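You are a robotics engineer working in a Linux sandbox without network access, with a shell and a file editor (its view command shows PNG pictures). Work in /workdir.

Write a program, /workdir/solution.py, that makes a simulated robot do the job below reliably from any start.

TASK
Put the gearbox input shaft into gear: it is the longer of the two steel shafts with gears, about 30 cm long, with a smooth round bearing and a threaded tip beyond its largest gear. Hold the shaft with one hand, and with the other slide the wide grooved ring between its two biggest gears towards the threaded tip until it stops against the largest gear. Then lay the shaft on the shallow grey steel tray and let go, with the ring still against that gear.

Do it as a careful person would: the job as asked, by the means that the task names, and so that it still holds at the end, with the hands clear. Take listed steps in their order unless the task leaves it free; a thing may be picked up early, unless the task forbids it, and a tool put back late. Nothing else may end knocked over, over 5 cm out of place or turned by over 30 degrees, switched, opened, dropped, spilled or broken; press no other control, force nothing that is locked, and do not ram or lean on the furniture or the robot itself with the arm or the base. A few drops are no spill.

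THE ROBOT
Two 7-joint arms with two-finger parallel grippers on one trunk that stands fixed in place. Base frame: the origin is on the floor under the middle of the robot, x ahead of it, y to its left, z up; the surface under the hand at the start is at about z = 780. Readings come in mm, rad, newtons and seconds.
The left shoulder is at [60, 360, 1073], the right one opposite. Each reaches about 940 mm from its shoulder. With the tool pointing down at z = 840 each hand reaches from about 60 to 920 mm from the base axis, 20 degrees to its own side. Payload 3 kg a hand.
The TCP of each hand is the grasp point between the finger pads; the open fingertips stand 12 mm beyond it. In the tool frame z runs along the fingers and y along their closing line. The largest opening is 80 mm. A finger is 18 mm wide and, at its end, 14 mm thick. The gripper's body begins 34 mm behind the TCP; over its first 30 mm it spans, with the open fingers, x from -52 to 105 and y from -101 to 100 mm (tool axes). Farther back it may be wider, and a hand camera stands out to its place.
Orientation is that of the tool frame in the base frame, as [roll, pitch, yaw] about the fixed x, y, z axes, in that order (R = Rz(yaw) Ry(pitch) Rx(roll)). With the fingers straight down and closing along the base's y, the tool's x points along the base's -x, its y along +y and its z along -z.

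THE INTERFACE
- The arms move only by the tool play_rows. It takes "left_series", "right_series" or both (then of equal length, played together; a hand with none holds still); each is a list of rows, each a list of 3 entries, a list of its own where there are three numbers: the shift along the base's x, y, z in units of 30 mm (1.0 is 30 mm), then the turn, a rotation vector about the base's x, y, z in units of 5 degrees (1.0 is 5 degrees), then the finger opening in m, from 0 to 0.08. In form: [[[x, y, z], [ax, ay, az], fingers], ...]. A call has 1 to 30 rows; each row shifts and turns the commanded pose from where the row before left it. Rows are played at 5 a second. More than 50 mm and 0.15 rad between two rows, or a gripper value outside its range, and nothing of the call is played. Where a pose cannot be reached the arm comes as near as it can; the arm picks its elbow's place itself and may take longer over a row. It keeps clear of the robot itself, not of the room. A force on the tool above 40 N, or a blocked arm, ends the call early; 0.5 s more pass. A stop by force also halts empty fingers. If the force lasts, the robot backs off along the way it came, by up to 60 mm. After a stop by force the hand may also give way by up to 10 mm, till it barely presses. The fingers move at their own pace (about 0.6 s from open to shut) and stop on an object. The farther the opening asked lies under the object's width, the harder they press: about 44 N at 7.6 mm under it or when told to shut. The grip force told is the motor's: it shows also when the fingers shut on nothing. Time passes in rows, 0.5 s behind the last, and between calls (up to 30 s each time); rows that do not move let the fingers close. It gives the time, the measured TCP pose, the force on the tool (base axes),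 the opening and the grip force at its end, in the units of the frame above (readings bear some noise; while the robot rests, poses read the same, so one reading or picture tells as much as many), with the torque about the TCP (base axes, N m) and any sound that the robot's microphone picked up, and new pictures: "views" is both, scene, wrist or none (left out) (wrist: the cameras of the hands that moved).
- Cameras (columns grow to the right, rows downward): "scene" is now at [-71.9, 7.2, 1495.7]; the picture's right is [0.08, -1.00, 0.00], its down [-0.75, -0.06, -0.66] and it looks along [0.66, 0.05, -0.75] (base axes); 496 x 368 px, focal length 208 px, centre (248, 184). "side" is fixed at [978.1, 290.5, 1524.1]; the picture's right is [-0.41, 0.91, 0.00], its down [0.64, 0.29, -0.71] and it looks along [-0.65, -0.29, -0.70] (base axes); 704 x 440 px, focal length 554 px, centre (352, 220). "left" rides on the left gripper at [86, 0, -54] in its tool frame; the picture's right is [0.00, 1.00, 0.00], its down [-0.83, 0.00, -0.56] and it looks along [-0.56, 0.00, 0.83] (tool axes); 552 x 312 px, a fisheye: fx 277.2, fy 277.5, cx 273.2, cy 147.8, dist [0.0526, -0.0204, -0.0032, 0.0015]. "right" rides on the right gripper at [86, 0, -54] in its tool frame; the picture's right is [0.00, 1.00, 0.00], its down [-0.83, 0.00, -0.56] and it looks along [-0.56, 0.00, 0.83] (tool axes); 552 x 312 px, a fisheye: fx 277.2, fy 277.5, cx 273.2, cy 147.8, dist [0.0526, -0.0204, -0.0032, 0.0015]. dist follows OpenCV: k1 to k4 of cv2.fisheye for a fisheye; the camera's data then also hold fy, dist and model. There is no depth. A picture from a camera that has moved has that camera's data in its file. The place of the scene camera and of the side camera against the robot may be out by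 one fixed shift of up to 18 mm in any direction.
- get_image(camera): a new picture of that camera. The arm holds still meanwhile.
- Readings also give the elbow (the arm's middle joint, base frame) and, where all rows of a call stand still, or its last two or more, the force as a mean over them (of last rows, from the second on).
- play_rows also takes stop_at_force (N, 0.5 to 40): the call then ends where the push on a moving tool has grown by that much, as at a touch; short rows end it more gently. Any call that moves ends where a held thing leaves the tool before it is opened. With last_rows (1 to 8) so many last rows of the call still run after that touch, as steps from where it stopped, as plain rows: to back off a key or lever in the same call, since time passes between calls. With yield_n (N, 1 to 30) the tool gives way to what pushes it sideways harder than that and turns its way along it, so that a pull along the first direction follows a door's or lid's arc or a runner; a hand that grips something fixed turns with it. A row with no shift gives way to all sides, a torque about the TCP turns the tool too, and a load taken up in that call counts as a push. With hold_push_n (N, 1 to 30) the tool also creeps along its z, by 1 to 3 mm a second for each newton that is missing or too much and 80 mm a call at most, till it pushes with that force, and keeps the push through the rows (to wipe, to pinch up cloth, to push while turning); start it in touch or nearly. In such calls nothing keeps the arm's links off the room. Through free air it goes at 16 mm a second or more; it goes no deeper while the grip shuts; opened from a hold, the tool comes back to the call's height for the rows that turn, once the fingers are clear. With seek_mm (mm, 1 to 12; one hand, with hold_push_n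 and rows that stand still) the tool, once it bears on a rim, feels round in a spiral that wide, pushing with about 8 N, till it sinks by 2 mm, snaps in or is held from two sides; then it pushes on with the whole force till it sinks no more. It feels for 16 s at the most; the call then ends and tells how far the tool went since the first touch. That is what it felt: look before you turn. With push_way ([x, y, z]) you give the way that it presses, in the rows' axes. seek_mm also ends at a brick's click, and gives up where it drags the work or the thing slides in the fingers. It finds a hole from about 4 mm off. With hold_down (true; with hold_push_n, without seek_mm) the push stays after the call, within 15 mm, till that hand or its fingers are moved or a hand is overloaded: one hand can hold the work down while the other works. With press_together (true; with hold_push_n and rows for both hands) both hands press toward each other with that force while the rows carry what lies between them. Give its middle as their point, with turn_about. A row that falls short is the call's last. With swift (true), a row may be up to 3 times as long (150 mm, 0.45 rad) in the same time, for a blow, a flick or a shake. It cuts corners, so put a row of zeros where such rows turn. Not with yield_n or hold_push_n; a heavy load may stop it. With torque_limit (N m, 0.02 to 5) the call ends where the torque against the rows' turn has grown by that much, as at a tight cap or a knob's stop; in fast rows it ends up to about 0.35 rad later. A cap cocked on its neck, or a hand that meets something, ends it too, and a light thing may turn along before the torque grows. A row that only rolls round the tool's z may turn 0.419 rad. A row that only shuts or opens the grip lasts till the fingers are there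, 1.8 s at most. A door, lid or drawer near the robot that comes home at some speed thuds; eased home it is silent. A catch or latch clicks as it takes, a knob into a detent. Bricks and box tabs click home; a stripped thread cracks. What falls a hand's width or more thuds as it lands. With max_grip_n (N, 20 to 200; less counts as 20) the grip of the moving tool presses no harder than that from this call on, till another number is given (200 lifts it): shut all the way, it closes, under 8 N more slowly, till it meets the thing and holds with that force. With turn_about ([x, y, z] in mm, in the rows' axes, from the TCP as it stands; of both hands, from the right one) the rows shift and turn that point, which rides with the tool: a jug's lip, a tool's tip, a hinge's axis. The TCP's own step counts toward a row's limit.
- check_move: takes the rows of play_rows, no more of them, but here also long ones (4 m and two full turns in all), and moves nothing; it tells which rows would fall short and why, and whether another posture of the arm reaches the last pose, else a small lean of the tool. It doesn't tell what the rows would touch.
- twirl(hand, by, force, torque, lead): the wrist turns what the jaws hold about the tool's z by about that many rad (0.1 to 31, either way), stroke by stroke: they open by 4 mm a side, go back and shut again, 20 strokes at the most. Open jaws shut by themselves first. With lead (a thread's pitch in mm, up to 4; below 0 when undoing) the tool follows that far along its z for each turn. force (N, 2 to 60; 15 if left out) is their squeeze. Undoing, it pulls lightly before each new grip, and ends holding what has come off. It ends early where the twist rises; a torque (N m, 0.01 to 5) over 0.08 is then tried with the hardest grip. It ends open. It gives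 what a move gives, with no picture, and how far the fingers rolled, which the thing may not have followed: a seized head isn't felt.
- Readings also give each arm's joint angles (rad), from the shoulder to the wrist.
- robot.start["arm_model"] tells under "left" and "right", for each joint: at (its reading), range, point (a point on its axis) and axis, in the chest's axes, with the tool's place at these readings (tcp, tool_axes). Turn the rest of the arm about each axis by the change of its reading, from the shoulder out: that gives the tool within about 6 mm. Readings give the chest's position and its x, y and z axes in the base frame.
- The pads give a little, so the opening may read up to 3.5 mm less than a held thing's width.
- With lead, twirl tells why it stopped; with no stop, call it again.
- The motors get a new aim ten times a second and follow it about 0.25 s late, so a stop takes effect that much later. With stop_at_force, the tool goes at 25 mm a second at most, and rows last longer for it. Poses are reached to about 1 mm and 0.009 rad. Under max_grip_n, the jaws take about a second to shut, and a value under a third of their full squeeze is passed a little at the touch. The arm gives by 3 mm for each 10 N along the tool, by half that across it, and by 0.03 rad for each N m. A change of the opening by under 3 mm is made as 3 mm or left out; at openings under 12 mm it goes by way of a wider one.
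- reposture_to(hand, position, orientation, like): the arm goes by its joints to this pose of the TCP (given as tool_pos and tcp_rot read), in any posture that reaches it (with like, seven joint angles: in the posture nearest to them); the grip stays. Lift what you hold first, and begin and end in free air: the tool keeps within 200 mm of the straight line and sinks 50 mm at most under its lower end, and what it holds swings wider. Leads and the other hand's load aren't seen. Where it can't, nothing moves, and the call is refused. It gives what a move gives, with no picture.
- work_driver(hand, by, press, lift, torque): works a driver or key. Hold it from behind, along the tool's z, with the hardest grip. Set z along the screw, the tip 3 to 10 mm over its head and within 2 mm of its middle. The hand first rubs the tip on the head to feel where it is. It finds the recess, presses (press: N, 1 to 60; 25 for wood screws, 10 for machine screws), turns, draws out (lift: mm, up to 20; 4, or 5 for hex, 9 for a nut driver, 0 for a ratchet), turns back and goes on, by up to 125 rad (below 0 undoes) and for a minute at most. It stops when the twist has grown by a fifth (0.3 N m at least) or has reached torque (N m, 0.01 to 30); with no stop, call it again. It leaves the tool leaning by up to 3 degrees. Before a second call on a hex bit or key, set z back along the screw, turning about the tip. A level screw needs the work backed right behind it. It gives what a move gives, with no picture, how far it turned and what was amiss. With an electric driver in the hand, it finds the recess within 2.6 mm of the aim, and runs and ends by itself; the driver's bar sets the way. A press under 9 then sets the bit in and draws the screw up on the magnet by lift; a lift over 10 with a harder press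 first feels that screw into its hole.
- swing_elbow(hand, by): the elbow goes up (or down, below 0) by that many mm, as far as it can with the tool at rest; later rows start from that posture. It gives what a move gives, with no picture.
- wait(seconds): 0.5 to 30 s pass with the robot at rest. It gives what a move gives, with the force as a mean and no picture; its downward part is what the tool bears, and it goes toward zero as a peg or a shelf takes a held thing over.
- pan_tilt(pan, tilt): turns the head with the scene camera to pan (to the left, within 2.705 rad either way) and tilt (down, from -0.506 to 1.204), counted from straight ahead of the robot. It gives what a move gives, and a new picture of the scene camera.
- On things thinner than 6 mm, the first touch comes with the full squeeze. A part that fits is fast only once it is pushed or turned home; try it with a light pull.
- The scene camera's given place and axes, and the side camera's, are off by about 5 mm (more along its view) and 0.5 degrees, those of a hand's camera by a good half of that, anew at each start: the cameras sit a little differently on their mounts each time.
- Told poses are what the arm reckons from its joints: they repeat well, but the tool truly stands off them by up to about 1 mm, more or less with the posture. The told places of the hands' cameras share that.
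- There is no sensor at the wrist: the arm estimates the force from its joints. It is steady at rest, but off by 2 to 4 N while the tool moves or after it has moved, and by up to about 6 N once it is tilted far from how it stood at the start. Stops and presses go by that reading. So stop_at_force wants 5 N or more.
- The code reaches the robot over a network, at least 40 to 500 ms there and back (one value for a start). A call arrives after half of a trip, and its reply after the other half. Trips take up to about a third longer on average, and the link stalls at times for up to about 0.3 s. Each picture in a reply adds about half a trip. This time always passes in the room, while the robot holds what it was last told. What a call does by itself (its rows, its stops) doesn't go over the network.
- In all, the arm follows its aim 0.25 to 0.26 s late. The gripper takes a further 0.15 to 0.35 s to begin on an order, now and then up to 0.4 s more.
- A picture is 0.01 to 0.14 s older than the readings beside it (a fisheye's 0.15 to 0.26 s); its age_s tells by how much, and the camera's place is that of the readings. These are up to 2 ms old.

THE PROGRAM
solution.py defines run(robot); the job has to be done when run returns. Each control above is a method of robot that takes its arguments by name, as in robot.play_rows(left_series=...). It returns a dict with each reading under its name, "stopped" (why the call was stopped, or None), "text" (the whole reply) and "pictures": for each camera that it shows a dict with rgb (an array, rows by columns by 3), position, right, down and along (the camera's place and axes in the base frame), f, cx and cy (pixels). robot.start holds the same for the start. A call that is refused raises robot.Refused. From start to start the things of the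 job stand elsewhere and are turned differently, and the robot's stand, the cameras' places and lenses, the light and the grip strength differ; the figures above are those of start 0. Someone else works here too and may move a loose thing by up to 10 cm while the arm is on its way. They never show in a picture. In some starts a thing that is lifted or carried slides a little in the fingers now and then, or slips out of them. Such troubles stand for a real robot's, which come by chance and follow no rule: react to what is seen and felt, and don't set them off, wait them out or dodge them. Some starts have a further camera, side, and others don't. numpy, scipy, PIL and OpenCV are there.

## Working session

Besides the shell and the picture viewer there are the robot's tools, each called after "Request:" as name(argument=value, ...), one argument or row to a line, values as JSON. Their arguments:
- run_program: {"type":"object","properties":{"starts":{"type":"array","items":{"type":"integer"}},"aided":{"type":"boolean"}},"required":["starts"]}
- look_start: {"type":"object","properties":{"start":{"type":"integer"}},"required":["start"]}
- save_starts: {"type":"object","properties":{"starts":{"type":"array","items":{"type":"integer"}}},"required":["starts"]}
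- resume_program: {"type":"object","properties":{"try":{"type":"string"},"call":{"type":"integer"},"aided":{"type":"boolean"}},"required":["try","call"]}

Start 0 reads:
time_s: 0.0
left_tool_pos: [545.0, 232.0, 1062.7]
left_tcp_rot: [-3.141, 0.0, -3.142]
left_wrist_force: [0.0, 0.0, 0.0]
left_ft_torque: [0.0, 0.0, 0.0]
left_gripper_width: 80.0
left_grasp_force: 0.1
left_joint angles: [0.136, -0.127, 0.119, 2.239, 0.017, 1.028, 0.244]
left_elbow: [99.1, 345.0, 1397.1]
right_tool_pos: [509.7, -265.3, 1128.9]
right_tcp_rot: [3.141, 0.0, 3.142]
right_wrist_force: [0.0, 0.0, 0.0]
right_ft_torque: [0.0, 0.0, 0.0]
right_gripper_width: 80.0
right_grasp_force: 0.0
right_joint angles: [0.105, -0.305, 0.093, 2.248, 0.03, 1.197, 0.183]
right_elbow: [42.0, -353.9, 1398.9]
chest position: [0.0, 0.0, 1073.0]
chest axes: [[1.0, 0.0, 0.0], [0.0, 1.0, 0.0], [0.0, 0.0, 1.0]]
head pan, tilt: [0.079, 0.85]
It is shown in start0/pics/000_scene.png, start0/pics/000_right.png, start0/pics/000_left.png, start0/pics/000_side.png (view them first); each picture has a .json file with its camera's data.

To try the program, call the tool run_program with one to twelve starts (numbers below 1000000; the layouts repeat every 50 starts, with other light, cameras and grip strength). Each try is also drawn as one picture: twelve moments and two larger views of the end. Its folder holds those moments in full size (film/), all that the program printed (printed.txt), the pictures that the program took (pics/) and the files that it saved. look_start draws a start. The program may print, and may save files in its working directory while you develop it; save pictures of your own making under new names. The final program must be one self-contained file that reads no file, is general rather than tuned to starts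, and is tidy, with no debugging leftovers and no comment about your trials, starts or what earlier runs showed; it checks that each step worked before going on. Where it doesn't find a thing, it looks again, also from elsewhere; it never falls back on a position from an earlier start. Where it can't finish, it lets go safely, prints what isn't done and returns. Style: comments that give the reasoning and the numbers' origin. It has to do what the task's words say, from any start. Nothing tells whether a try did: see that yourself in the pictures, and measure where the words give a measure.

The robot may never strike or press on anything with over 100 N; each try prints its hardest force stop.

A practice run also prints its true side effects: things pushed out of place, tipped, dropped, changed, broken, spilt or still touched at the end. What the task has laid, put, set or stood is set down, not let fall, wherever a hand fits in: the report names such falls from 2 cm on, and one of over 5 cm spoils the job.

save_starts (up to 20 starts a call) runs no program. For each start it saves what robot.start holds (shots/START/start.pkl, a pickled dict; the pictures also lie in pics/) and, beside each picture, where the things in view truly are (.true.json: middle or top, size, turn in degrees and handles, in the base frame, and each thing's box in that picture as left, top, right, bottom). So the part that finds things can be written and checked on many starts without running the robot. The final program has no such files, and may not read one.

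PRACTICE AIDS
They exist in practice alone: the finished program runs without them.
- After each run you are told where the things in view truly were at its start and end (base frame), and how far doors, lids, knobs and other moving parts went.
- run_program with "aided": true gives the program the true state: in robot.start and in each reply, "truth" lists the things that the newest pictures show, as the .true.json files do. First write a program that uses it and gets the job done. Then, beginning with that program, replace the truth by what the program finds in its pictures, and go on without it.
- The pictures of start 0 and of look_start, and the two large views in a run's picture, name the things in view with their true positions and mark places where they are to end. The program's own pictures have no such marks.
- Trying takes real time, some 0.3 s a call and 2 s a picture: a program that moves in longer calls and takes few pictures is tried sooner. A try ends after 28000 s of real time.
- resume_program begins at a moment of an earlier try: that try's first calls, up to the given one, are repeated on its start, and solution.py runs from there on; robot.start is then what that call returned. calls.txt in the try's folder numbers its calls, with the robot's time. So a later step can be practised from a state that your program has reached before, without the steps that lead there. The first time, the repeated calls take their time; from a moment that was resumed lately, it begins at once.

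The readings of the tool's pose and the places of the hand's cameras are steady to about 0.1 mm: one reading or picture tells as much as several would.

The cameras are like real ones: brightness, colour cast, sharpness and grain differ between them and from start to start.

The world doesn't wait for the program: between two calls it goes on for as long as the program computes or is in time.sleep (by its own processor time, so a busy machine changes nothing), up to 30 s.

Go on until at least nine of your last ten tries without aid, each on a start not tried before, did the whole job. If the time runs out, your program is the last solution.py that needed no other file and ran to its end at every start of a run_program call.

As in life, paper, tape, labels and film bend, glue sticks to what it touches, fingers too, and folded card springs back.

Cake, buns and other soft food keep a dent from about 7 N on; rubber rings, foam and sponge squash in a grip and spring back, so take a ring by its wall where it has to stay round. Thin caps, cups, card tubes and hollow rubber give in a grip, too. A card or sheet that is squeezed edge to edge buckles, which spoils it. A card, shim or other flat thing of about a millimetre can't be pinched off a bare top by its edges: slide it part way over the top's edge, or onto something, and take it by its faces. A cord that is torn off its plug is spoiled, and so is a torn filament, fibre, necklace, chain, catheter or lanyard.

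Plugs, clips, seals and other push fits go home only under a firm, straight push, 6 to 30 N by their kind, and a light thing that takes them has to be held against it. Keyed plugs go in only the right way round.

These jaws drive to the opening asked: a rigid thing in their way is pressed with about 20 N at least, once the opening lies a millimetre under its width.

```bash
cd /workdir; ls -laR . | head -50; for f in start0/pics/*.json; do echo $f; cat $f; echo; done; nproc; free -g; python3 -c "import numpy, scipy, cv2; print(numpy.__version__, scipy.__version__, cv2.__version__)"; python3 --version
```

```text
.:
total 16
drwxr-xr-x  4 agent agent 4096 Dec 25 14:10 .
drwxr-xr-x 22 root  root  4096 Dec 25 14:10 ..
drwxr-xr-x  2 agent agent 4096 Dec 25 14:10 pics
drwxr-xr-x  3 agent agent 4096 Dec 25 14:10 start0

./pics:
total 8
drwxr-xr-x 2 agent agent 4096 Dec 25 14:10 .
drwxr-xr-x 4 agent agent 4096 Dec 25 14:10 ..

./start0:
total 12
drwxr-xr-x 3 agent agent 4096 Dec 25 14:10 .
drwxr-xr-x 4 agent agent 4096 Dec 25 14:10 ..
drwxr-xr-x 2 agent agent 4096 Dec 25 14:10 pics

./start0/pics:
total 1408
drwxr-xr-x 2 agent agent   4096 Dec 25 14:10 .
drwxr-xr-x 3 agent agent   4096 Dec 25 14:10 ..
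-rw-r--r-- 1 agent agent    268 Jan  1  1970 000_left.json
-rw-r--r-- 1 agent agent 262892 Jan  1  1970 000_left.png
-rw-r--r-- 1 agent agent    271 Jan  1  1970 000_right.json
-rw-r--r-- 1 agent agent 298116 Jan  1  1970 000_right.png
-rw-r--r-- 1 agent agent    192 Jan  1  1970 000_scene.json
-rw-r--r-- 1 agent agent 288149 Jan  1  1970 000_scene.png
-rw-r--r-- 1 agent agent    196 Jan  1  1970 000_side.json
-rw-r--r-- 1 agent agent 560138 Jan  1  1970 000_side.png
start0/pics/000_left.json
{"position": [458.3, 231.9, 1116.4], "right": [-0.0, 1.0, 0.0006], "down": [0.8265, -0.0003, 0.5628], "along": [0.5628, 0.0005, -0.8266], "f": 277.2, "cx": 273.2, "cy": 147.8, "fy": 277.5, "dist": [0.0526, -0.0204, -0.0032, 0.0015], "model": "fisheye", "age_s": 0.187}
start0/pics/000_right.json
{"position": [423.4, -265.7, 1183.6], "right": [-0.0004, 1.0, 0.0008], "down": [0.8271, -0.0001, 0.5622], "along": [0.5622, 0.001, -0.8271], "f": 277.2, "cx": 273.2, "cy": 147.8, "fy": 277.5, "dist": [0.0526, -0.0204, -0.0032, 0.0015], "model": "fisheye", "age_s": 0.244}
start0/pics/000_scene.json
{"position": [-71.9, 7.2, 1495.7], "right": [0.0777, -0.997, 0.0], "down": [-0.7487, -0.0584, -0.6603], "along": [0.6583, 0.0513, -0.751], "f": 207.5, "cx": 248.0, "cy": 184.0, "age_s": 0.018}
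start0/pics/000_side.json
{"position": [978.1, 290.5, 1524.1], "right": [-0.4129, 0.9108, 0.0], "down": [0.6379, 0.2892, -0.7138], "along": [-0.6501, -0.2947, -0.7004], "f": 553.7, "cx": 352.0, "cy": 220.0, "age_s": 0.029}
2
               total        used        free      shared  buff/cache   available
Mem:               3           0           3           0           0           3
Swap:              0           0           0
2.3.5 1.16.1 4.12.0
Python 3.13.15
```

View /workdir/start0/pics/000_scene.png

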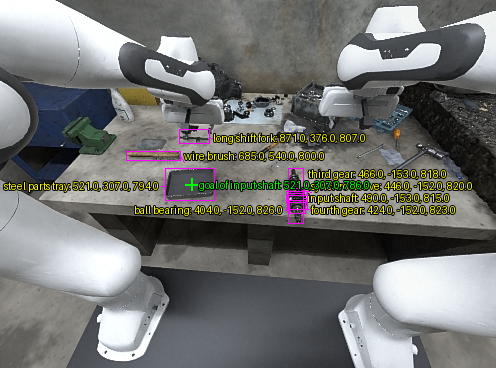

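View /workdir/start0/pics/000_right.png

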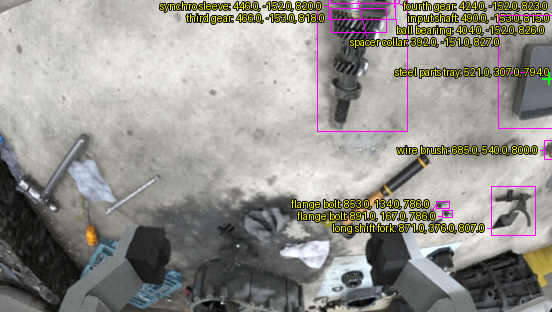

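View /workdir/start0/pics/000_left.png

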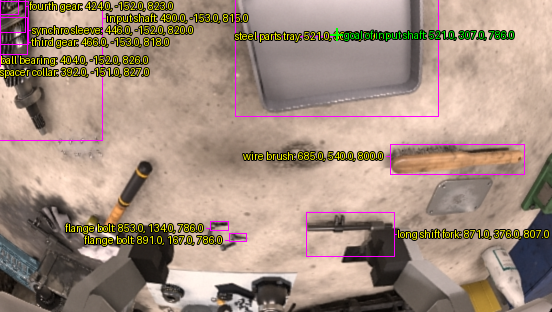

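View /workdir/start0/pics/000_side.png

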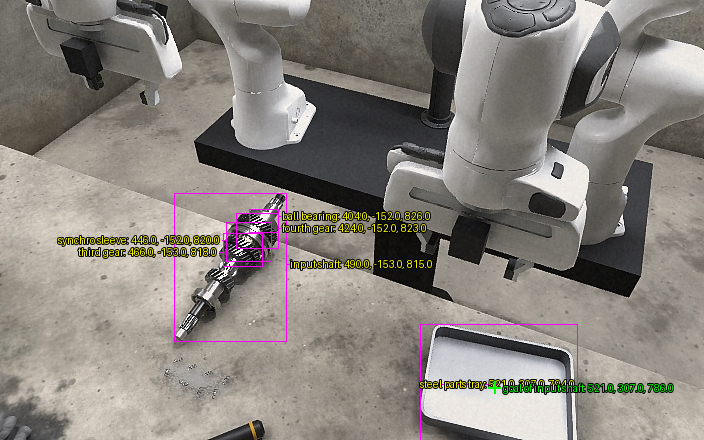

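Request:
save_starts(
  starts=[0,1,2,3,4,5,6,7,8,9,10,11,12,13,14,15,16,17,18,19],
)

```text
shots/0: start.pkl, pics/000_scene.true.json, pics/000_right.true.json, pics/000_left.true.json, pics/000_side.true.json
shots/1: start.pkl, pics/000_scene.true.json, pics/000_right.true.json, pics/000_left.true.json, pics/000_side.true.json
shots/2: start.pkl, pics/000_scene.true.json, pics/000_right.true.json, pics/000_left.true.json, pics/000_side.true.json
shots/3: start.pkl, pics/000_scene.true.json, pics/000_right.true.json, pics/000_left.true.json, pics/000_side.true.json
shots/4: start.pkl, pics/000_scene.true.json, pics/000_right.true.json, pics/000_left.true.json, pics/000_side.true.json
shots/5: start.pkl, pics/000_scene.true.json, pics/000_right.true.json, pics/000_left.true.json, pics/000_side.true.json
shots/6: start.pkl, pics/000_scene.true.json, pics/000_right.true.json, pics/000_left.true.json, pics/000_side.true.json
shots/7: start.pkl, pics/000_scene.true.json, pics/000_right.true.json, pics/000_left.true.json, pics/000_side.true.json
shots/8: start.pkl, pics/000_scene.true.json, pics/000_right.true.json, pics/000_left.true.json, pics/000_side.true.json
shots/9: start.pkl, pics/000_scene.true.json, pics/000_right.true.json, pics/000_left.true.json, pics/000_side.true.json
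shots/10: start.pkl, pics/000_scene.true.json, pics/000_right.true.json, pics/000_left.true.json, pics/000_side.true.json
shots/11: start.pkl, pics/000_scene.true.json, pics/000_right.true.json, pics/000_left.true.json, pics/000_side.true.json
shots/12: start.pkl, pics/000_scene.true.json, pics/000_right.true.json, pics/000_left.true.json, pics/000_side.true.json
shots/13: start.pkl, pics/000_scene.true.json, pics/000_right.true.json, pics/000_left.true.json, pics/000_side.true.json
shots/14: start.pkl, pics/000_scene.true.json, pics/000_right.true.json, pics/000_left.true.json, pics/000_side.true.json
shots/15: start.pkl, pics/000_scene.true.json, pics/000_right.true.json, pics/000_left.true.json, pics/000_side.true.json
shots/16: start.pkl, pics/000_scene.true.json, pics/000_right.true.json, pics/000_left.true.json, pics/000_side.true.json
shots/17: start.pkl, pics/000_scene.true.json, pics/000_right.true.json, pics/000_left.true.json, pics/000_side.true.json
shots/18: start.pkl, pics/000_scene.true.json, pics/000_right.true.json, pics/000_left.true.json, pics/000_side.true.json
shots/19: start.pkl, pics/000_scene.true.json, pics/000_right.true.json, pics/000_left.true.json, pics/000_side.true.json
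```

```bash
cd /workdir; ls shots/0 shots/0/pics; cat shots/0/pics/000_scene.true.json; echo; cat shots/0/pics/000_side.true.json; echo; python3 -c "
import pickle
s=pickle.load(open('shots/0/start.pkl','rb'))
for k,v in s.items():
    if k=='pictures':
        for c,p in v.items(): print(c,{a:(b.shape if a=='rgb' else b) for a,b in p.items()})
    else: print(k,repr(v))
"
```

```text
shots/0:
pics
start.pkl

shots/0/pics:
000_left.json
000_left.png
000_left.true.json
000_right.json
000_right.png
000_right.true.json
000_scene.json
000_scene.png
000_scene.true.json
000_side.json
000_side.png
000_side.true.json
{"time_s": 0.0, "things": [{"name": "input shaft", "centre": [490.0, -153.0, 815.0], "size": [60.0, 58.0, 316.0], "yaw": -90.0, "tilt": 83, "foot_top_z": [762.0, 868.0], "box": [288, 168, 303, 223]}, {"name": "synchro sleeve", "centre": [446.0, -152.0, 820.0], "handles": [[446.0, -153.0, 858.0]], "moves": "slides", "axis": [-0.99, 0.02, 0.12], "now": 0.0, "shut_open": [-5.0, 5.0], "box": [286, 191, 307, 202]}, {"name": "steel parts tray", "centre": [521.0, 307.0, 794.0], "size": [200.0, 150.0, 28.0], "yaw": -79.0, "tilt": 0, "foot_top_z": [780.0, 808.0], "box": [165, 168, 214, 200]}, {"name": "third gear", "centre": [466.0, -153.0, 818.0], "handles": [[468.0, -153.0, 818.0]], "moves": "turns", "axis": [-0.99, 0.02, 0.12], "pivot": [468.0, -153.0, 818.0], "now": 0.2, "shut_open": [0.0, 360.0], "box": [288, 188, 304, 193]}, {"name": "fourth gear", "centre": [424.0, -152.0, 823.0], "handles": [[422.0, -152.0, 823.0]], "moves": "turns", "axis": [-0.99, 0.02, 0.12], "pivot": [422.0, -152.0, 823.0], "now": 0.5, "shut_open": [0.0, 360.0], "box": [287, 195, 307, 209]}, {"name": "ball bearing", "centre": [404.0, -152.0, 826.0], "size": [60.0, 60.0, 16.0], "yaw": -90.0, "tilt":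 83, "foot_top_z": [790.0, 861.0], "box": [289, 200, 305, 213]}, {"name": "spacer collar", "centre": [392.0, -151.0, 827.0], "size": [37.0, 35.0, 7.0], "yaw": -90.0, "tilt": 83, "foot_top_z": [806.0, 848.0]}, {"name": "wire brush", "centre": [685.0, 540.0, 800.0], "size": [266.0, 30.0, 40.0], "yaw": -86.0, "tilt": 0, "foot_top_z": [780.0, 820.0], "handles": [[680.0, 616.0, 813.0]], "box": [126, 151, 180, 160]}, {"name": "flange bolt", "centre": [853.0, 134.0, 786.0], "size": [16.0, 16.0, 32.0], "yaw": 5.0, "tilt": 81, "foot_top_z": [774.0, 798.0]}, {"name": "long shift fork", "centre": [871.0, 376.0, 807.0], "size": [98.0, 92.0, 170.0], "yaw": -4.0, "tilt": 94, "foot_top_z": [738.0, 877.0], "box": [179, 129, 209, 143]}, {"name": "flange bolt", "centre": [891.0, 167.0, 786.0], "size": [16.0, 16.0, 32.0], "yaw": -30.0, "tilt": 81, "foot_top_z": [774.0, 798.0]}]}
{"time_s": 0.0, "things": [{"name": "input shaft", "centre": [490.0, -153.0, 815.0], "size": [60.0, 58.0, 316.0], "yaw": -90.0, "tilt": 83, "foot_top_z": [762.0, 868.0], "box": [174, 193, 286, 341]}, {"name": "synchro sleeve", "centre": [446.0, -152.0, 820.0], "handles": [[446.0, -153.0, 858.0]], "moves": "slides", "axis": [-0.99, 0.02, 0.12], "now": 0.0, "shut_open": [-5.0, 5.0], "box": [226, 222, 271, 261]}, {"name": "steel parts tray", "centre": [521.0, 307.0, 794.0], "size": [200.0, 150.0, 28.0], "yaw": -79.0, "tilt": 0, "foot_top_z": [780.0, 808.0], "box": [420, 324, 577, 440]}, {"name": "third gear", "centre": [466.0, -153.0, 818.0], "handles": [[468.0, -153.0, 818.0]], "moves": "turns", "axis": [-0.99, 0.02, 0.12], "pivot": [468.0, -153.0, 818.0], "now": 0.2, "shut_open": [0.0, 360.0], "box": [223, 233, 262, 266]}, {"name": "fourth gear", "centre": [424.0, -152.0, 823.0], "handles": [[422.0, -152.0, 823.0]],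 "moves": "turns", "axis": [-0.99, 0.02, 0.12], "pivot": [422.0, -152.0, 823.0], "now": 0.5, "shut_open": [0.0, 360.0], "box": [236, 213, 278, 248]}, {"name": "ball bearing", "centre": [404.0, -152.0, 826.0], "size": [60.0, 60.0, 16.0], "yaw": -90.0, "tilt": 83, "foot_top_z": [790.0, 861.0], "box": [249, 209, 278, 232]}, {"name": "spacer collar", "centre": [392.0, -151.0, 827.0], "size": [37.0, 35.0, 7.0], "yaw": -90.0, "tilt": 83, "foot_top_z": [806.0, 848.0]}, {"name": "wire brush", "centre": [685.0, 540.0, 800.0], "size": [266.0, 30.0, 40.0], "yaw": -86.0, "tilt": 0, "foot_top_z": [780.0, 820.0], "handles": [[680.0, 616.0, 813.0]]}, {"name": "flange bolt", "centre": [853.0, 134.0, 786.0], "size": [16.0, 16.0, 32.0], "yaw": 5.0, "tilt": 81, "foot_top_z": [774.0, 798.0]}, {"name": "long shift fork", "centre": [871.0, 376.0, 807.0], "size": [98.0, 92.0, 170.0], "yaw": -4.0, "tilt": 94, "foot_top_z": [738.0, 877.0]}, {"name": "flange bolt", "centre": [891.0, 167.0, 786.0], "size": [16.0, 16.0, 32.0], "yaw": -30.0, "tilt": 81, "foot_top_z": [774.0, 798.0]}]}
stopped None
text 'time_s: 0.0\nleft_tool_pos: [545.0, 232.0, 1062.7]\nleft_tcp_rot: [-3.141, 0.0, -3.142]\nleft_wrist_force: [0.0, 0.0, 0.0]\nleft_ft_torque: [0.0, 0.0, 0.0]\nleft_gripper_width: 80.0\nleft_grasp_force: 0.1\nleft_joint angles: [0.136, -0.127, 0.119, 2.239, 0.017, 1.028, 0.244]\nleft_elbow: [99.1, 345.0, 1397.1]\nright_tool_pos: [509.7, -265.3, 1128.9]\nright_tcp_rot: [3.141, 0.0, 3.142]\nright_wrist_force: [0.0, 0.0, 0.0]\nright_ft_torque: [0.0, 0.0, 0.0]\nright_gripper_width: 80.0\nright_grasp_force: 0.0\nright_joint angles: [0.105, -0.305, 0.093, 2.248, 0.03, 1.197, 0.183]\nright_elbow: [42.0, -353.9, 1398.9]\nchest position: [0.0, 0.0, 1073.0]\nchest axes: [[1.0, 0.0, 0.0], [0.0, 1.0, 0.0], [0.0, 0.0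, 1.0]]\nhead pan, tilt: [0.079, 0.85]'
time_s 0.0
left_tool_pos [545.0, 232.0, 1062.7]
left_tcp_rot [-3.141, 0.0, -3.142]
left_wrist_force [0.0, 0.0, 0.0]
left_ft_torque [0.0, 0.0, 0.0]
left_gripper_width 80.0
left_grasp_force 0.1
left_joint angles [0.136, -0.127, 0.119, 2.239, 0.017, 1.028, 0.244]
left_elbow [99.1, 345.0, 1397.1]
right_tool_pos [509.7, -265.3, 1128.9]
right_tcp_rot [3.141, 0.0, 3.142]
right_wrist_force [0.0, 0.0, 0.0]
right_ft_torque [0.0, 0.0, 0.0]
right_gripper_width 80.0
right_grasp_force 0.0
right_joint angles [0.105, -0.305, 0.093, 2.248, 0.03, 1.197, 0.183]
right_elbow [42.0, -353.9, 1398.9]
chest position [0.0, 0.0, 1073.0]
chest axes [[1.0, 0.0, 0.0], [0.0, 1.0, 0.0], [0.0, 0.0, 1.0]]
head pan, tilt [0.079, 0.85]
scene {'position': array([ -71.9,    7.2, 1495.7]), 'right': array([ 0.0777, -0.997 ,  0.    ]), 'down': array([-0.7487, -0.0584, -0.6603]), 'along': array([ 0.6583,  0.0513, -0.751 ]), 'f': 207.5, 'cx': 248.0, 'cy': 184.0, 'age_s': 0.018, 'rgb': (368, 496, 3)}
right {'position': array([ 423.4, -265.7, 1183.6]), 'right': array([-4.e-04,  1.e+00,  8.e-04]), 'down': array([ 8.271e-01, -1.000e-04,  5.622e-01]), 'along': array([ 0.5622,  0.001 , -0.8271]), 'f': 277.2, 'cx': 273.2, 'cy': 147.8, 'fy': 277.5, 'dist': array([ 0.0526, -0.0204, -0.0032,  0.0015]), 'model': 'fisheye', 'age_s': 0.244, 'rgb': (312, 552, 3)}
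left {'position': array([ 458.3,  231.9, 1116.4]), 'right': array([-0.e+00,  1.e+00,  6.e-04]), 'down': array([ 8.265e-01, -3.000e-04,  5.628e-01]), 'along': array([ 5.628e-01,  5.000e-04, -8.266e-01]), 'f': 277.2, 'cx': 273.2, 'cy': 147.8, 'fy': 277.5, 'dist': array([ 0.0526, -0.0204, -0.0032,  0.0015]), 'model': 'fisheye', 'age_s': 0.187, 'rgb': (312, 552, 3)}
side {'position': array([ 978.1,  290.5, 1524.1]), 'right': array([-0.4129,  0.9108,  0.    ]), 'down': array([ 0.6379,  0.2892, -0.7138]), 'along': array([-0.6501, -0.2947, -0.7004]), 'f': 553.7, 'cx': 352.0, 'cy': 220.0, 'age_s': 0.029, 'rgb': (440, 704, 3)}
arm_model {'left': {'at': [0.13614, -0.12828, 0.11816, 2.23996, 0.01763, 1.02817, 0.24365], 'range': [[-2.86234, 2.86234], [-1.72788, 1.72788], [-2.86234, 2.86234], [0.10472, 3.03687], [-2.86234, 2.86234], [-0.57596, 3.12414], [-3.64774, 2.07694]], 'point': [[60.0, 360.0, 0.0], [60.0, 360.0, 0.0], [20.0, 365.5, 313.4], [99.1, 344.8, 323.9], [459.3, 253.6, 196.5], [459.3, 253.6, 196.5], [544.8, 232.3, 89.6]], 'axis': [[0.0, 0.0, -1.0], [0.1357, 0.9908, 0.0], [0.1267, -0.0174, -0.9918], [0.2506, 0.968, 0.0151], [-0.8314, 0.2072, 0.5157], [0.2419, 0.9703, 0.0], [-0.0008, 0.0002, 1.0]], 'slides': [False, False, False, False, False, False, False], 'tcp': [544.9, 232.2, -10.4], 'tool_axes': [[-1.0, 0.0006, -0.0008], [0.0006, 1.0, -0.0002], [0.0008, -0.0002, -1.0]]}, 'right': {'at': [0.10489, -0.30596, 0.09285, 2.24851, 0.03054, 1.19817, 0.18274], 'range': [[-2.86234, 2.86234], [-1.72788, 1.72788], [-2.86234, 2.86234], [0.10472, 3.03687], [-2.86234, 2.86234], [-0.57596, 3.12414], [-3.64774, 2.07694]], 'point': [[60.0, -360.0, 0.0], [60.0, -360.0, 0.0], [-34.6, -370.0, 301.3], [42.5, -354.2, 326.1], [423.2, -281.3, 263.0], [423.2, -281.3, 263.0], [509.7, -265.3, 156.0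]], 'axis': [[0.0, 0.0, 1.0], [-0.1048, 0.9945, 0.0], [-0.2995, -0.0316, 0.9536], [-0.1922, 0.981, -0.0279], [0.9158, 0.1691, -0.3643], [-0.1814, 0.9834, 0.0005], [-0.0003, 0.0004, -1.0]], 'slides': [False, False, False, False, False, False, False], 'tcp': [509.7, -265.3, 56.0], 'tool_axes': [[-1.0, 0.0004, 0.0003], [0.0004, 1.0, 0.0004], [-0.0003, 0.0004, -1.0]]}}
```

Request:
save_starts(
  starts=[20,21,22,23,24,25,26,27,28,29,30,31,32,33,34,35,36,37,38,39],
)

```text
shots/20: start.pkl, pics/000_scene.true.json, pics/000_right.true.json, pics/000_left.true.json, pics/000_side.true.json
shots/21: start.pkl, pics/000_scene.true.json, pics/000_right.true.json, pics/000_left.true.json, pics/000_side.true.json
shots/22: start.pkl, pics/000_scene.true.json, pics/000_right.true.json, pics/000_left.true.json, pics/000_side.true.json
shots/23: start.pkl, pics/000_scene.true.json, pics/000_right.true.json, pics/000_left.true.json, pics/000_side.true.json
shots/24: start.pkl, pics/000_scene.true.json, pics/000_right.true.json, pics/000_left.true.json, pics/000_side.true.json
shots/25: start.pkl, pics/000_scene.true.json, pics/000_right.true.json, pics/000_left.true.json, pics/000_side.true.json
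shots/26: start.pkl, pics/000_scene.true.json, pics/000_right.true.json, pics/000_left.true.json, pics/000_side.true.json
shots/27: start.pkl, pics/000_scene.true.json, pics/000_right.true.json, pics/000_left.true.json, pics/000_side.true.json
shots/28: start.pkl, pics/000_scene.true.json, pics/000_right.true.json, pics/000_left.true.json, pics/000_side.true.json
shots/29: start.pkl, pics/000_scene.true.json, pics/000_right.true.json, pics/000_left.true.json, pics/000_side.true.json
shots/30: start.pkl, pics/000_scene.true.json, pics/000_right.true.json, pics/000_left.true.json, pics/000_side.true.json
shots/31: start.pkl, pics/000_scene.true.json, pics/000_right.true.json, pics/000_left.true.json, pics/000_side.true.json
shots/32: start.pkl, pics/000_scene.true.json, pics/000_right.true.json, pics/000_left.true.json, pics/000_side.true.json
shots/33: start.pkl, pics/000_scene.true.json, pics/000_right.true.json, pics/000_left.true.json, pics/000_side.true.json
shots/34: start.pkl, pics/000_scene.true.json, pics/000_right.true.json, pics/000_left.true.json, pics/000_side.true.json
shots/35: start.pkl, pics/000_scene.true.json, pics/000_right.true.json, pics/000_left.true.json, pics/000_side.true.json
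shots/36: start.pkl, pics/000_scene.true.json, pics/000_right.true.json, pics/000_left.true.json, pics/000_side.true.json
shots/37: start.pkl, pics/000_scene.true.json, pics/000_right.true.json, pics/000_left.true.json, pics/000_side.true.json
shots/38: start.pkl, pics/000_scene.true.json, pics/000_right.true.json, pics/000_left.true.json, pics/000_side.true.json
shots/39: start.pkl, pics/000_scene.true.json, pics/000_right.true.json, pics/000_left.true.json, pics/000_side.true.json
```

```bash
cd /workdir; cat > /tmp/ls.py <<'E'
import json,glob,pickle,numpy as np
for s in range(40):
    T={}
    cams=[]
    for f in sorted(glob.glob(f'shots/{s}/pics/*.true.json')):
        cams.append(f.split('_')[-1].split('.')[0])
        for t in json.load(open(f))['things']:
            T.setdefault((t['name'],tuple(t['centre'])),t)
    st=pickle.load(open(f'shots/{s}/start.pkl','rb'))
    sh=[t for t in T.values() if t['name']=='input shaft'][0]
    sl=[t for t in T.values() if t['name']=='synchro sleeve'][0]
    tr=[t for t in T.values() if 'tray' in t['name']]
    a=sl['axis']
    print(s,len(cams),'shaft',sh['centre'],sh['size'],'dir',round(np.degrees(np.arctan2(a[1],a[0]))),a[2],'sl',sl['centre'],sl['now'],sl['shut_open'],[(t['name'],t['centre'],t['size'],t['yaw']) for t in tr])
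    print('     ',[(t['name'],t['centre'][:2]) for t in T.values() if t['name'] not in('input shaft','synchro sleeve','steel parts tray','third gear','fourth gear','ball bearing','spacer collar')])
E
python3 /tmp/ls.py
```

```text
0 4 shaft [490.0, -153.0, 815.0] [60.0, 58.0, 316.0] dir 179 0.12 sl [446.0, -152.0, 820.0] 0.0 [-5.0, 5.0] [('steel parts tray', [521.0, 307.0, 794.0], [200.0, 150.0, 28.0], -79.0)]
      [('wire brush', [685.0, 540.0]), ('flange bolt', [853.0, 134.0]), ('long shift fork', [871.0, 376.0]), ('flange bolt', [891.0, 167.0])]
1 4 shaft [590.0, -153.0, 815.0] [60.0, 58.0, 316.0] dir 179 0.12 sl [546.0, -153.0, 820.0] 0.0 [-5.0, 5.0] [('steel parts tray', [631.0, 258.0, 794.0], [200.0, 150.0, 28.0], 93.0)]
      []
2 4 shaft [540.0, -153.0, 815.0] [60.0, 58.0, 316.0] dir 179 0.12 sl [496.0, -152.0, 820.0] 0.0 [-5.0, 5.0] [('steel parts tray', [568.0, 162.0, 794.0], [200.0, 150.0, 28.0], -47.0)]
      [('flange bolt', [903.0, 134.0]), ('flange bolt', [941.0, 167.0])]
3 4 shaft [490.0, -153.0, 815.0] [60.0, 58.0, 316.0] dir 179 0.12 sl [446.0, -153.0, 820.0] 0.0 [-5.0, 5.0] [('steel parts tray', [575.0, 233.0, 794.0], [200.0, 150.0, 28.0], -112.0)]
      [('flange bolt', [853.0, 134.0]), ('wire brush', [685.0, 540.0]), ('flange bolt', [891.0, 167.0]), ('long shift fork', [871.0, 376.0]), ('flange bolt', [887.0, 109.0]), ('flange bolt', [919.0, 144.0]), ('soft-faced mallet', [807.0, -49.0])]
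4 4 shaft [590.0, -153.0, 815.0] [60.0, 58.0, 316.0] dir 179 0.12 sl [546.0, -153.0, 820.0] 0.0 [-5.0, 5.0] [('steel parts tray', [654.0, 254.0, 794.0], [200.0, 150.0, 28.0], 172.0)]
      [('flange bolt', [953.0, 134.0]), ('wire brush', [785.0, 540.0])]
5 4 shaft [540.0, -203.0, 815.0] [60.0, 58.0, 316.0] dir 179 0.12 sl [496.0, -202.0, 820.0] 0.0 [-5.0, 5.0] [('steel parts tray', [622.0, 264.0, 794.0], [200.0, 150.0, 28.0], -180.0)]
      [('flange bolt', [903.0, 84.0]), ('flange bolt', [941.0, 117.0]), ('flange bolt', [937.0, 60.0]), ('wire brush', [735.0, 490.0]), ('flange bolt', [968.0, 94.0]), ('long shift fork', [921.0, 326.0]), ('soft-faced mallet', [857.0, -99.0])]
6 4 shaft [540.0, -203.0, 815.0] [60.0, 58.0, 316.0] dir 179 0.12 sl [496.0, -203.0, 820.0] 0.0 [-5.0, 5.0] [('steel parts tray', [679.0, 161.0, 794.0], [200.0, 150.0, 28.0], 59.0)]
      [('flange bolt', [903.0, 84.0])]
7 4 shaft [490.0, -103.0, 815.0] [60.0, 58.0, 316.0] dir 179 0.12 sl [446.0, -103.0, 820.0] 0.0 [-5.0, 5.0] [('steel parts tray', [567.0, 262.0, 794.0], [200.0, 150.0, 28.0], -99.0)]
      [('flange bolt', [853.0, 184.0]), ('flange bolt', [891.0, 217.0]), ('flange bolt', [887.0, 159.0]), ('flange bolt', [919.0, 194.0]), ('soft-faced mallet', [807.0, 1.0])]
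8 4 shaft [540.0, -153.0, 815.0] [60.0, 58.0, 316.0] dir 179 0.12 sl [496.0, -153.0, 820.0] 0.0 [-5.0, 5.0] [('steel parts tray', [577.0, 191.0, 794.0], [200.0, 150.0, 28.0], 23.0)]
      [('flange bolt', [903.0, 134.0]), ('flange bolt', [941.0, 167.0]), ('flange bolt', [937.0, 109.0]), ('soft-faced mallet', [857.0, -49.0]), ('flange bolt', [969.0, 144.0]), ('wire brush', [735.0, 540.0])]
9 4 shaft [590.0, -203.0, 815.0] [60.0, 58.0, 316.0] dir 179 0.12 sl [546.0, -202.0, 820.0] 0.0 [-5.0, 5.0] [('steel parts tray', [735.0, 189.0, 794.0], [200.0, 150.0, 28.0], -107.0)]
      []
10 4 shaft [540.0, -103.0, 815.0] [60.0, 58.0, 316.0] dir 179 0.12 sl [496.0, -103.0, 820.0] 0.0 [-5.0, 5.0] [('steel parts tray', [571.0, 287.0, 794.0], [200.0, 150.0, 28.0], 27.0)]
      [('wire brush', [735.0, 590.0])]
11 4 shaft [490.0, -203.0, 815.0] [60.0, 58.0, 316.0] dir 179 0.12 sl [446.0, -203.0, 820.0] 0.0 [-5.0, 5.0] [('steel parts tray', [565.0, 160.0, 794.0], [200.0, 150.0, 28.0], 47.0)]
      [('flange bolt', [853.0, 84.0]), ('flange bolt', [891.0, 117.0]), ('flange bolt', [887.0, 59.0]), ('flange bolt', [918.0, 94.0]), ('dark oily rag', [895.0, -325.0]), ('long shift fork', [871.0, 326.0]), ('soft-faced mallet', [807.0, -99.0]), ('wire brush', [685.0, 490.0])]
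12 4 shaft [540.0, -203.0, 815.0] [60.0, 58.0, 316.0] dir 179 0.12 sl [496.0, -203.0, 820.0] 0.0 [-5.0, 5.0] [('steel parts tray', [667.0, 165.0, 794.0], [200.0, 150.0, 28.0], -36.0)]
      [('flange bolt', [903.0, 84.0])]
13 4 shaft [490.0, -153.0, 815.0] [60.0, 58.0, 316.0] dir 179 0.12 sl [446.0, -153.0, 820.0] 0.0 [-5.0, 5.0] [('steel parts tray', [503.0, 229.0, 794.0], [200.0, 150.0, 28.0], -88.0)]
      [('extension bar', [819.0, -572.0]), ('dark oily rag', [895.0, -275.0]), ('pale grey rag', [787.0, -672.0])]
14 4 shaft [540.0, -153.0, 815.0] [60.0, 58.0, 316.0] dir 179 0.12 sl [496.0, -153.0, 820.0] 0.0 [-5.0, 5.0] [('steel parts tray', [667.0, 263.0, 794.0], [200.0, 150.0, 28.0], -17.0)]
      [('soft-faced mallet', [857.0, -49.0]), ('dark oily rag', [945.0, -275.0])]
15 4 shaft [490.0, -103.0, 815.0] [60.0, 58.0, 316.0] dir 179 0.12 sl [446.0, -103.0, 820.0] 0.0 [-5.0, 5.0] [('steel parts tray', [637.0, 331.0, 794.0], [200.0, 150.0, 28.0], -101.0)]
      [('soft-faced mallet', [807.0, 1.0]), ('dark oily rag', [895.0, -225.0])]
16 4 shaft [540.0, -103.0, 815.0] [60.0, 58.0, 316.0] dir 179 0.12 sl [496.0, -103.0, 820.0] 0.0 [-5.0, 5.0] [('steel parts tray', [658.0, 314.0, 794.0], [200.0, 150.0, 28.0], -69.0)]
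      [('wire brush', [735.0, 590.0]), ('flange bolt', [903.0, 184.0]), ('long shift fork', [921.0, 426.0]), ('flange bolt', [941.0, 217.0]), ('flange bolt', [937.0, 159.0]), ('flange bolt', [969.0, 194.0])]
17 4 shaft [490.0, -153.0, 815.0] [60.0, 58.0, 316.0] dir 179 0.12 sl [446.0, -152.0, 820.0] 0.0 [-5.0, 5.0] [('steel parts tray', [521.0, 249.0, 794.0], [200.0, 150.0, 28.0], -133.0)]
      [('flange bolt', [853.0, 134.0]), ('flange bolt', [891.0, 167.0]), ('wire brush', [685.0, 540.0]), ('flange bolt', [887.0, 110.0]), ('long shift fork', [871.0, 376.0])]
18 4 shaft [490.0, -153.0, 815.0] [60.0, 58.0, 316.0] dir 179 0.12 sl [446.0, -152.0, 820.0] 0.0 [-5.0, 5.0] [('steel parts tray', [523.0, 275.0, 794.0], [200.0, 150.0, 28.0], -129.0)]
      [('flange bolt', [853.0, 134.0]), ('flange bolt', [891.0, 167.0]), ('flange bolt', [887.0, 110.0]), ('flange bolt', [918.0, 144.0]), ('long shift fork', [871.0, 376.0]), ('wire brush', [685.0, 540.0]), ('soft-faced mallet', [807.0, -49.0])]
19 4 shaft [590.0, -103.0, 815.0] [60.0, 58.0, 316.0] dir 179 0.12 sl [546.0, -103.0, 820.0] 0.0 [-5.0, 5.0] [('steel parts tray', [610.0, 329.0, 794.0], [200.0, 150.0, 28.0], 16.0)]
      [('flange bolt', [953.0, 184.0])]
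20 4 shaft [540.0, -103.0, 815.0] [60.0, 58.0, 316.0] dir 179 0.12 sl [496.0, -103.0, 820.0] 0.0 [-5.0, 5.0] [('steel parts tray', [697.0, 317.0, 794.0], [200.0, 150.0, 28.0], -94.0)]
      []
21 4 shaft [540.0, -203.0, 815.0] [60.0, 58.0, 316.0] dir 179 0.12 sl [496.0, -203.0, 820.0] 0.0 [-5.0, 5.0] [('steel parts tray', [701.0, 208.0, 794.0], [200.0, 150.0, 28.0], 140.0)]
      []
22 4 shaft [540.0, -203.0, 815.0] [60.0, 58.0, 316.0] dir 179 0.12 sl [496.0, -202.0, 820.0] 0.0 [-5.0, 5.0] [('steel parts tray', [654.0, 195.0, 794.0], [200.0, 150.0, 28.0], -78.0)]
      [('flange bolt', [903.0, 84.0]), ('wire brush', [735.0, 490.0]), ('flange bolt', [941.0, 117.0]), ('long shift fork', [921.0, 326.0]), ('flange bolt', [937.0, 60.0]), ('flange bolt', [968.0, 94.0])]
23 4 shaft [540.0, -203.0, 815.0] [60.0, 58.0, 316.0] dir 179 0.12 sl [496.0, -203.0, 820.0] 0.0 [-5.0, 5.0] [('steel parts tray', [615.0, 194.0, 794.0], [200.0, 150.0, 28.0], -21.0)]
      []
24 4 shaft [540.0, -103.0, 815.0] [60.0, 58.0, 316.0] dir 179 0.12 sl [496.0, -102.0, 820.0] 0.0 [-5.0, 5.0] [('steel parts tray', [598.0, 191.0, 794.0], [200.0, 150.0, 28.0], 106.0)]
      []
25 4 shaft [540.0, -153.0, 815.0] [60.0, 58.0, 316.0] dir 179 0.12 sl [496.0, -153.0, 820.0] 0.0 [-5.0, 5.0] [('steel parts tray', [564.0, 248.0, 794.0], [200.0, 150.0, 28.0], -126.0)]
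      [('flange bolt', [903.0, 134.0]), ('flange bolt', [941.0, 167.0])]
26 4 shaft [540.0, -153.0, 815.0] [60.0, 58.0, 316.0] dir 179 0.12 sl [496.0, -153.0, 820.0] 0.0 [-5.0, 5.0] [('steel parts tray', [576.0, 236.0, 794.0], [200.0, 150.0, 28.0], -116.0)]
      []
27 4 shaft [490.0, -153.0, 815.0] [60.0, 58.0, 316.0] dir 179 0.12 sl [446.0, -153.0, 820.0] 0.0 [-5.0, 5.0] [('steel parts tray', [648.0, 210.0, 794.0], [200.0, 150.0, 28.0], 39.0)]
      [('flange bolt', [853.0, 134.0]), ('extension bar', [819.0, -572.0]), ('flange bolt', [891.0, 167.0]), ('flange bolt', [887.0, 109.0]), ('dark oily rag', [895.0, -275.0])]
28 4 shaft [540.0, -203.0, 815.0] [60.0, 58.0, 316.0] dir 179 0.12 sl [496.0, -202.0, 820.0] 0.0 [-5.0, 5.0] [('steel parts tray', [582.0, 225.0, 794.0], [200.0, 150.0, 28.0], -96.0)]
      [('soft-faced mallet', [857.0, -99.0])]
29 4 shaft [590.0, -203.0, 815.0] [60.0, 58.0, 316.0] dir 179 0.12 sl [546.0, -203.0, 820.0] 0.0 [-5.0, 5.0] [('steel parts tray', [651.0, 233.0, 794.0], [200.0, 150.0, 28.0], -103.0)]
      []
30 4 shaft [540.0, -103.0, 815.0] [60.0, 58.0, 316.0] dir 179 0.12 sl [496.0, -102.0, 820.0] 0.0 [-5.0, 5.0] [('steel parts tray', [613.0, 354.0, 794.0], [200.0, 150.0, 28.0], 84.0)]
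      []
31 4 shaft [540.0, -153.0, 815.0] [60.0, 58.0, 316.0] dir 179 0.12 sl [496.0, -152.0, 820.0] 0.0 [-5.0, 5.0] [('steel parts tray', [696.0, 300.0, 794.0], [200.0, 150.0, 28.0], 2.0)]
      [('soft-faced mallet', [857.0, -49.0]), ('dark oily rag', [945.0, -275.0])]
32 4 shaft [490.0, -153.0, 815.0] [60.0, 58.0, 316.0] dir 179 0.12 sl [446.0, -152.0, 820.0] 0.0 [-5.0, 5.0] [('steel parts tray', [531.0, 153.0, 794.0], [200.0, 150.0, 28.0], -87.0)]
      [('flange bolt', [853.0, 134.0])]
33 4 shaft [590.0, -153.0, 815.0] [60.0, 58.0, 316.0] dir 179 0.12 sl [546.0, -153.0, 820.0] 0.0 [-5.0, 5.0] [('steel parts tray', [630.0, 233.0, 794.0], [200.0, 150.0, 28.0], 108.0)]
      [('wire brush', [785.0, 540.0]), ('flange bolt', [953.0, 134.0])]
34 4 shaft [590.0, -103.0, 815.0] [60.0, 58.0, 316.0] dir 179 0.12 sl [546.0, -103.0, 820.0] 0.0 [-5.0, 5.0] [('steel parts tray', [630.0, 301.0, 794.0], [200.0, 150.0, 28.0], 41.0)]
      []
35 4 shaft [540.0, -203.0, 815.0] [60.0, 58.0, 316.0] dir 179 0.12 sl [496.0, -203.0, 820.0] 0.0 [-5.0, 5.0] [('steel parts tray', [658.0, 184.0, 794.0], [200.0, 150.0, 28.0], -152.0)]
      []
36 4 shaft [540.0, -153.0, 815.0] [60.0, 58.0, 316.0] dir 179 0.12 sl [496.0, -153.0, 820.0] 0.0 [-5.0, 5.0] [('steel parts tray', [591.0, 148.0, 794.0], [200.0, 150.0, 28.0], 116.0)]
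      [('flange bolt', [903.0, 134.0]), ('flange bolt', [941.0, 167.0]), ('flange bolt', [937.0, 109.0]), ('flange bolt', [969.0, 144.0]), ('wire brush', [735.0, 540.0]), ('long shift fork', [921.0, 376.0]), ('soft-faced mallet', [857.0, -49.0])]
37 4 shaft [490.0, -103.0, 815.0] [60.0, 58.0, 316.0] dir 179 0.12 sl [446.0, -103.0, 820.0] 0.0 [-5.0, 5.0] [('steel parts tray', [648.0, 289.0, 794.0], [200.0, 150.0, 28.0], 147.0)]
      [('flange bolt', [853.0, 184.0]), ('flange bolt', [891.0, 217.0]), ('wire brush', [685.0, 590.0]), ('flange bolt', [887.0, 159.0])]
38 4 shaft [590.0, -203.0, 815.0] [60.0, 58.0, 316.0] dir 179 0.12 sl [546.0, -202.0, 820.0] 0.0 [-5.0, 5.0] [('steel parts tray', [693.0, 208.0, 794.0], [200.0, 150.0, 28.0], 116.0)]
      [('wire brush', [785.0, 490.0])]
39 4 shaft [540.0, -103.0, 815.0] [60.0, 58.0, 316.0] dir 179 0.12 sl [496.0, -102.0, 820.0] 0.0 [-5.0, 5.0] [('steel parts tray', [656.0, 277.0, 794.0], [200.0, 150.0, 28.0], -77.0)]
      [('flange bolt', [903.0, 184.0]), ('wire brush', [735.0, 590.0])]
```

```bash
cd /workdir; mkdir -p my; cat > /tmp/mont.py <<'E'
import cv2,numpy as np,sys
cam=sys.argv[1]; ids=[int(a) for a in sys.argv[4:]]; cols=int(sys.argv[3])
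ims=[]
for s in ids:
    im=cv2.imread(f'shots/{s}/pics/000_{cam}.png'); 
    cv2.putText(im,str(s),(5,25),0,0.9,(0,255,255),2); ims.append(im)
h=max(i.shape[0] for i in ims); w=max(i.shape[1] for i in ims)
ims=[cv2.copyMakeBorder(i,0,h-i.shape[0],0,w-i.shape[1],0) for i in ims]
while len(ims)%cols: ims.append(ims[0]*0)
cv2.imwrite(sys.argv[2],np.vstack([np.hstack(ims[i:i+cols]) for i in range(0,len(ims),cols)]))
E
python3 /tmp/mont.py scene my/m_scene.png 4 0 1 2 3 4 5 6 7 8 9 10 11; python3 /tmp/mont.py side my/m_side.png 3 0 1 2 3 4 5 6 7 8
```

```text
(no output)
```

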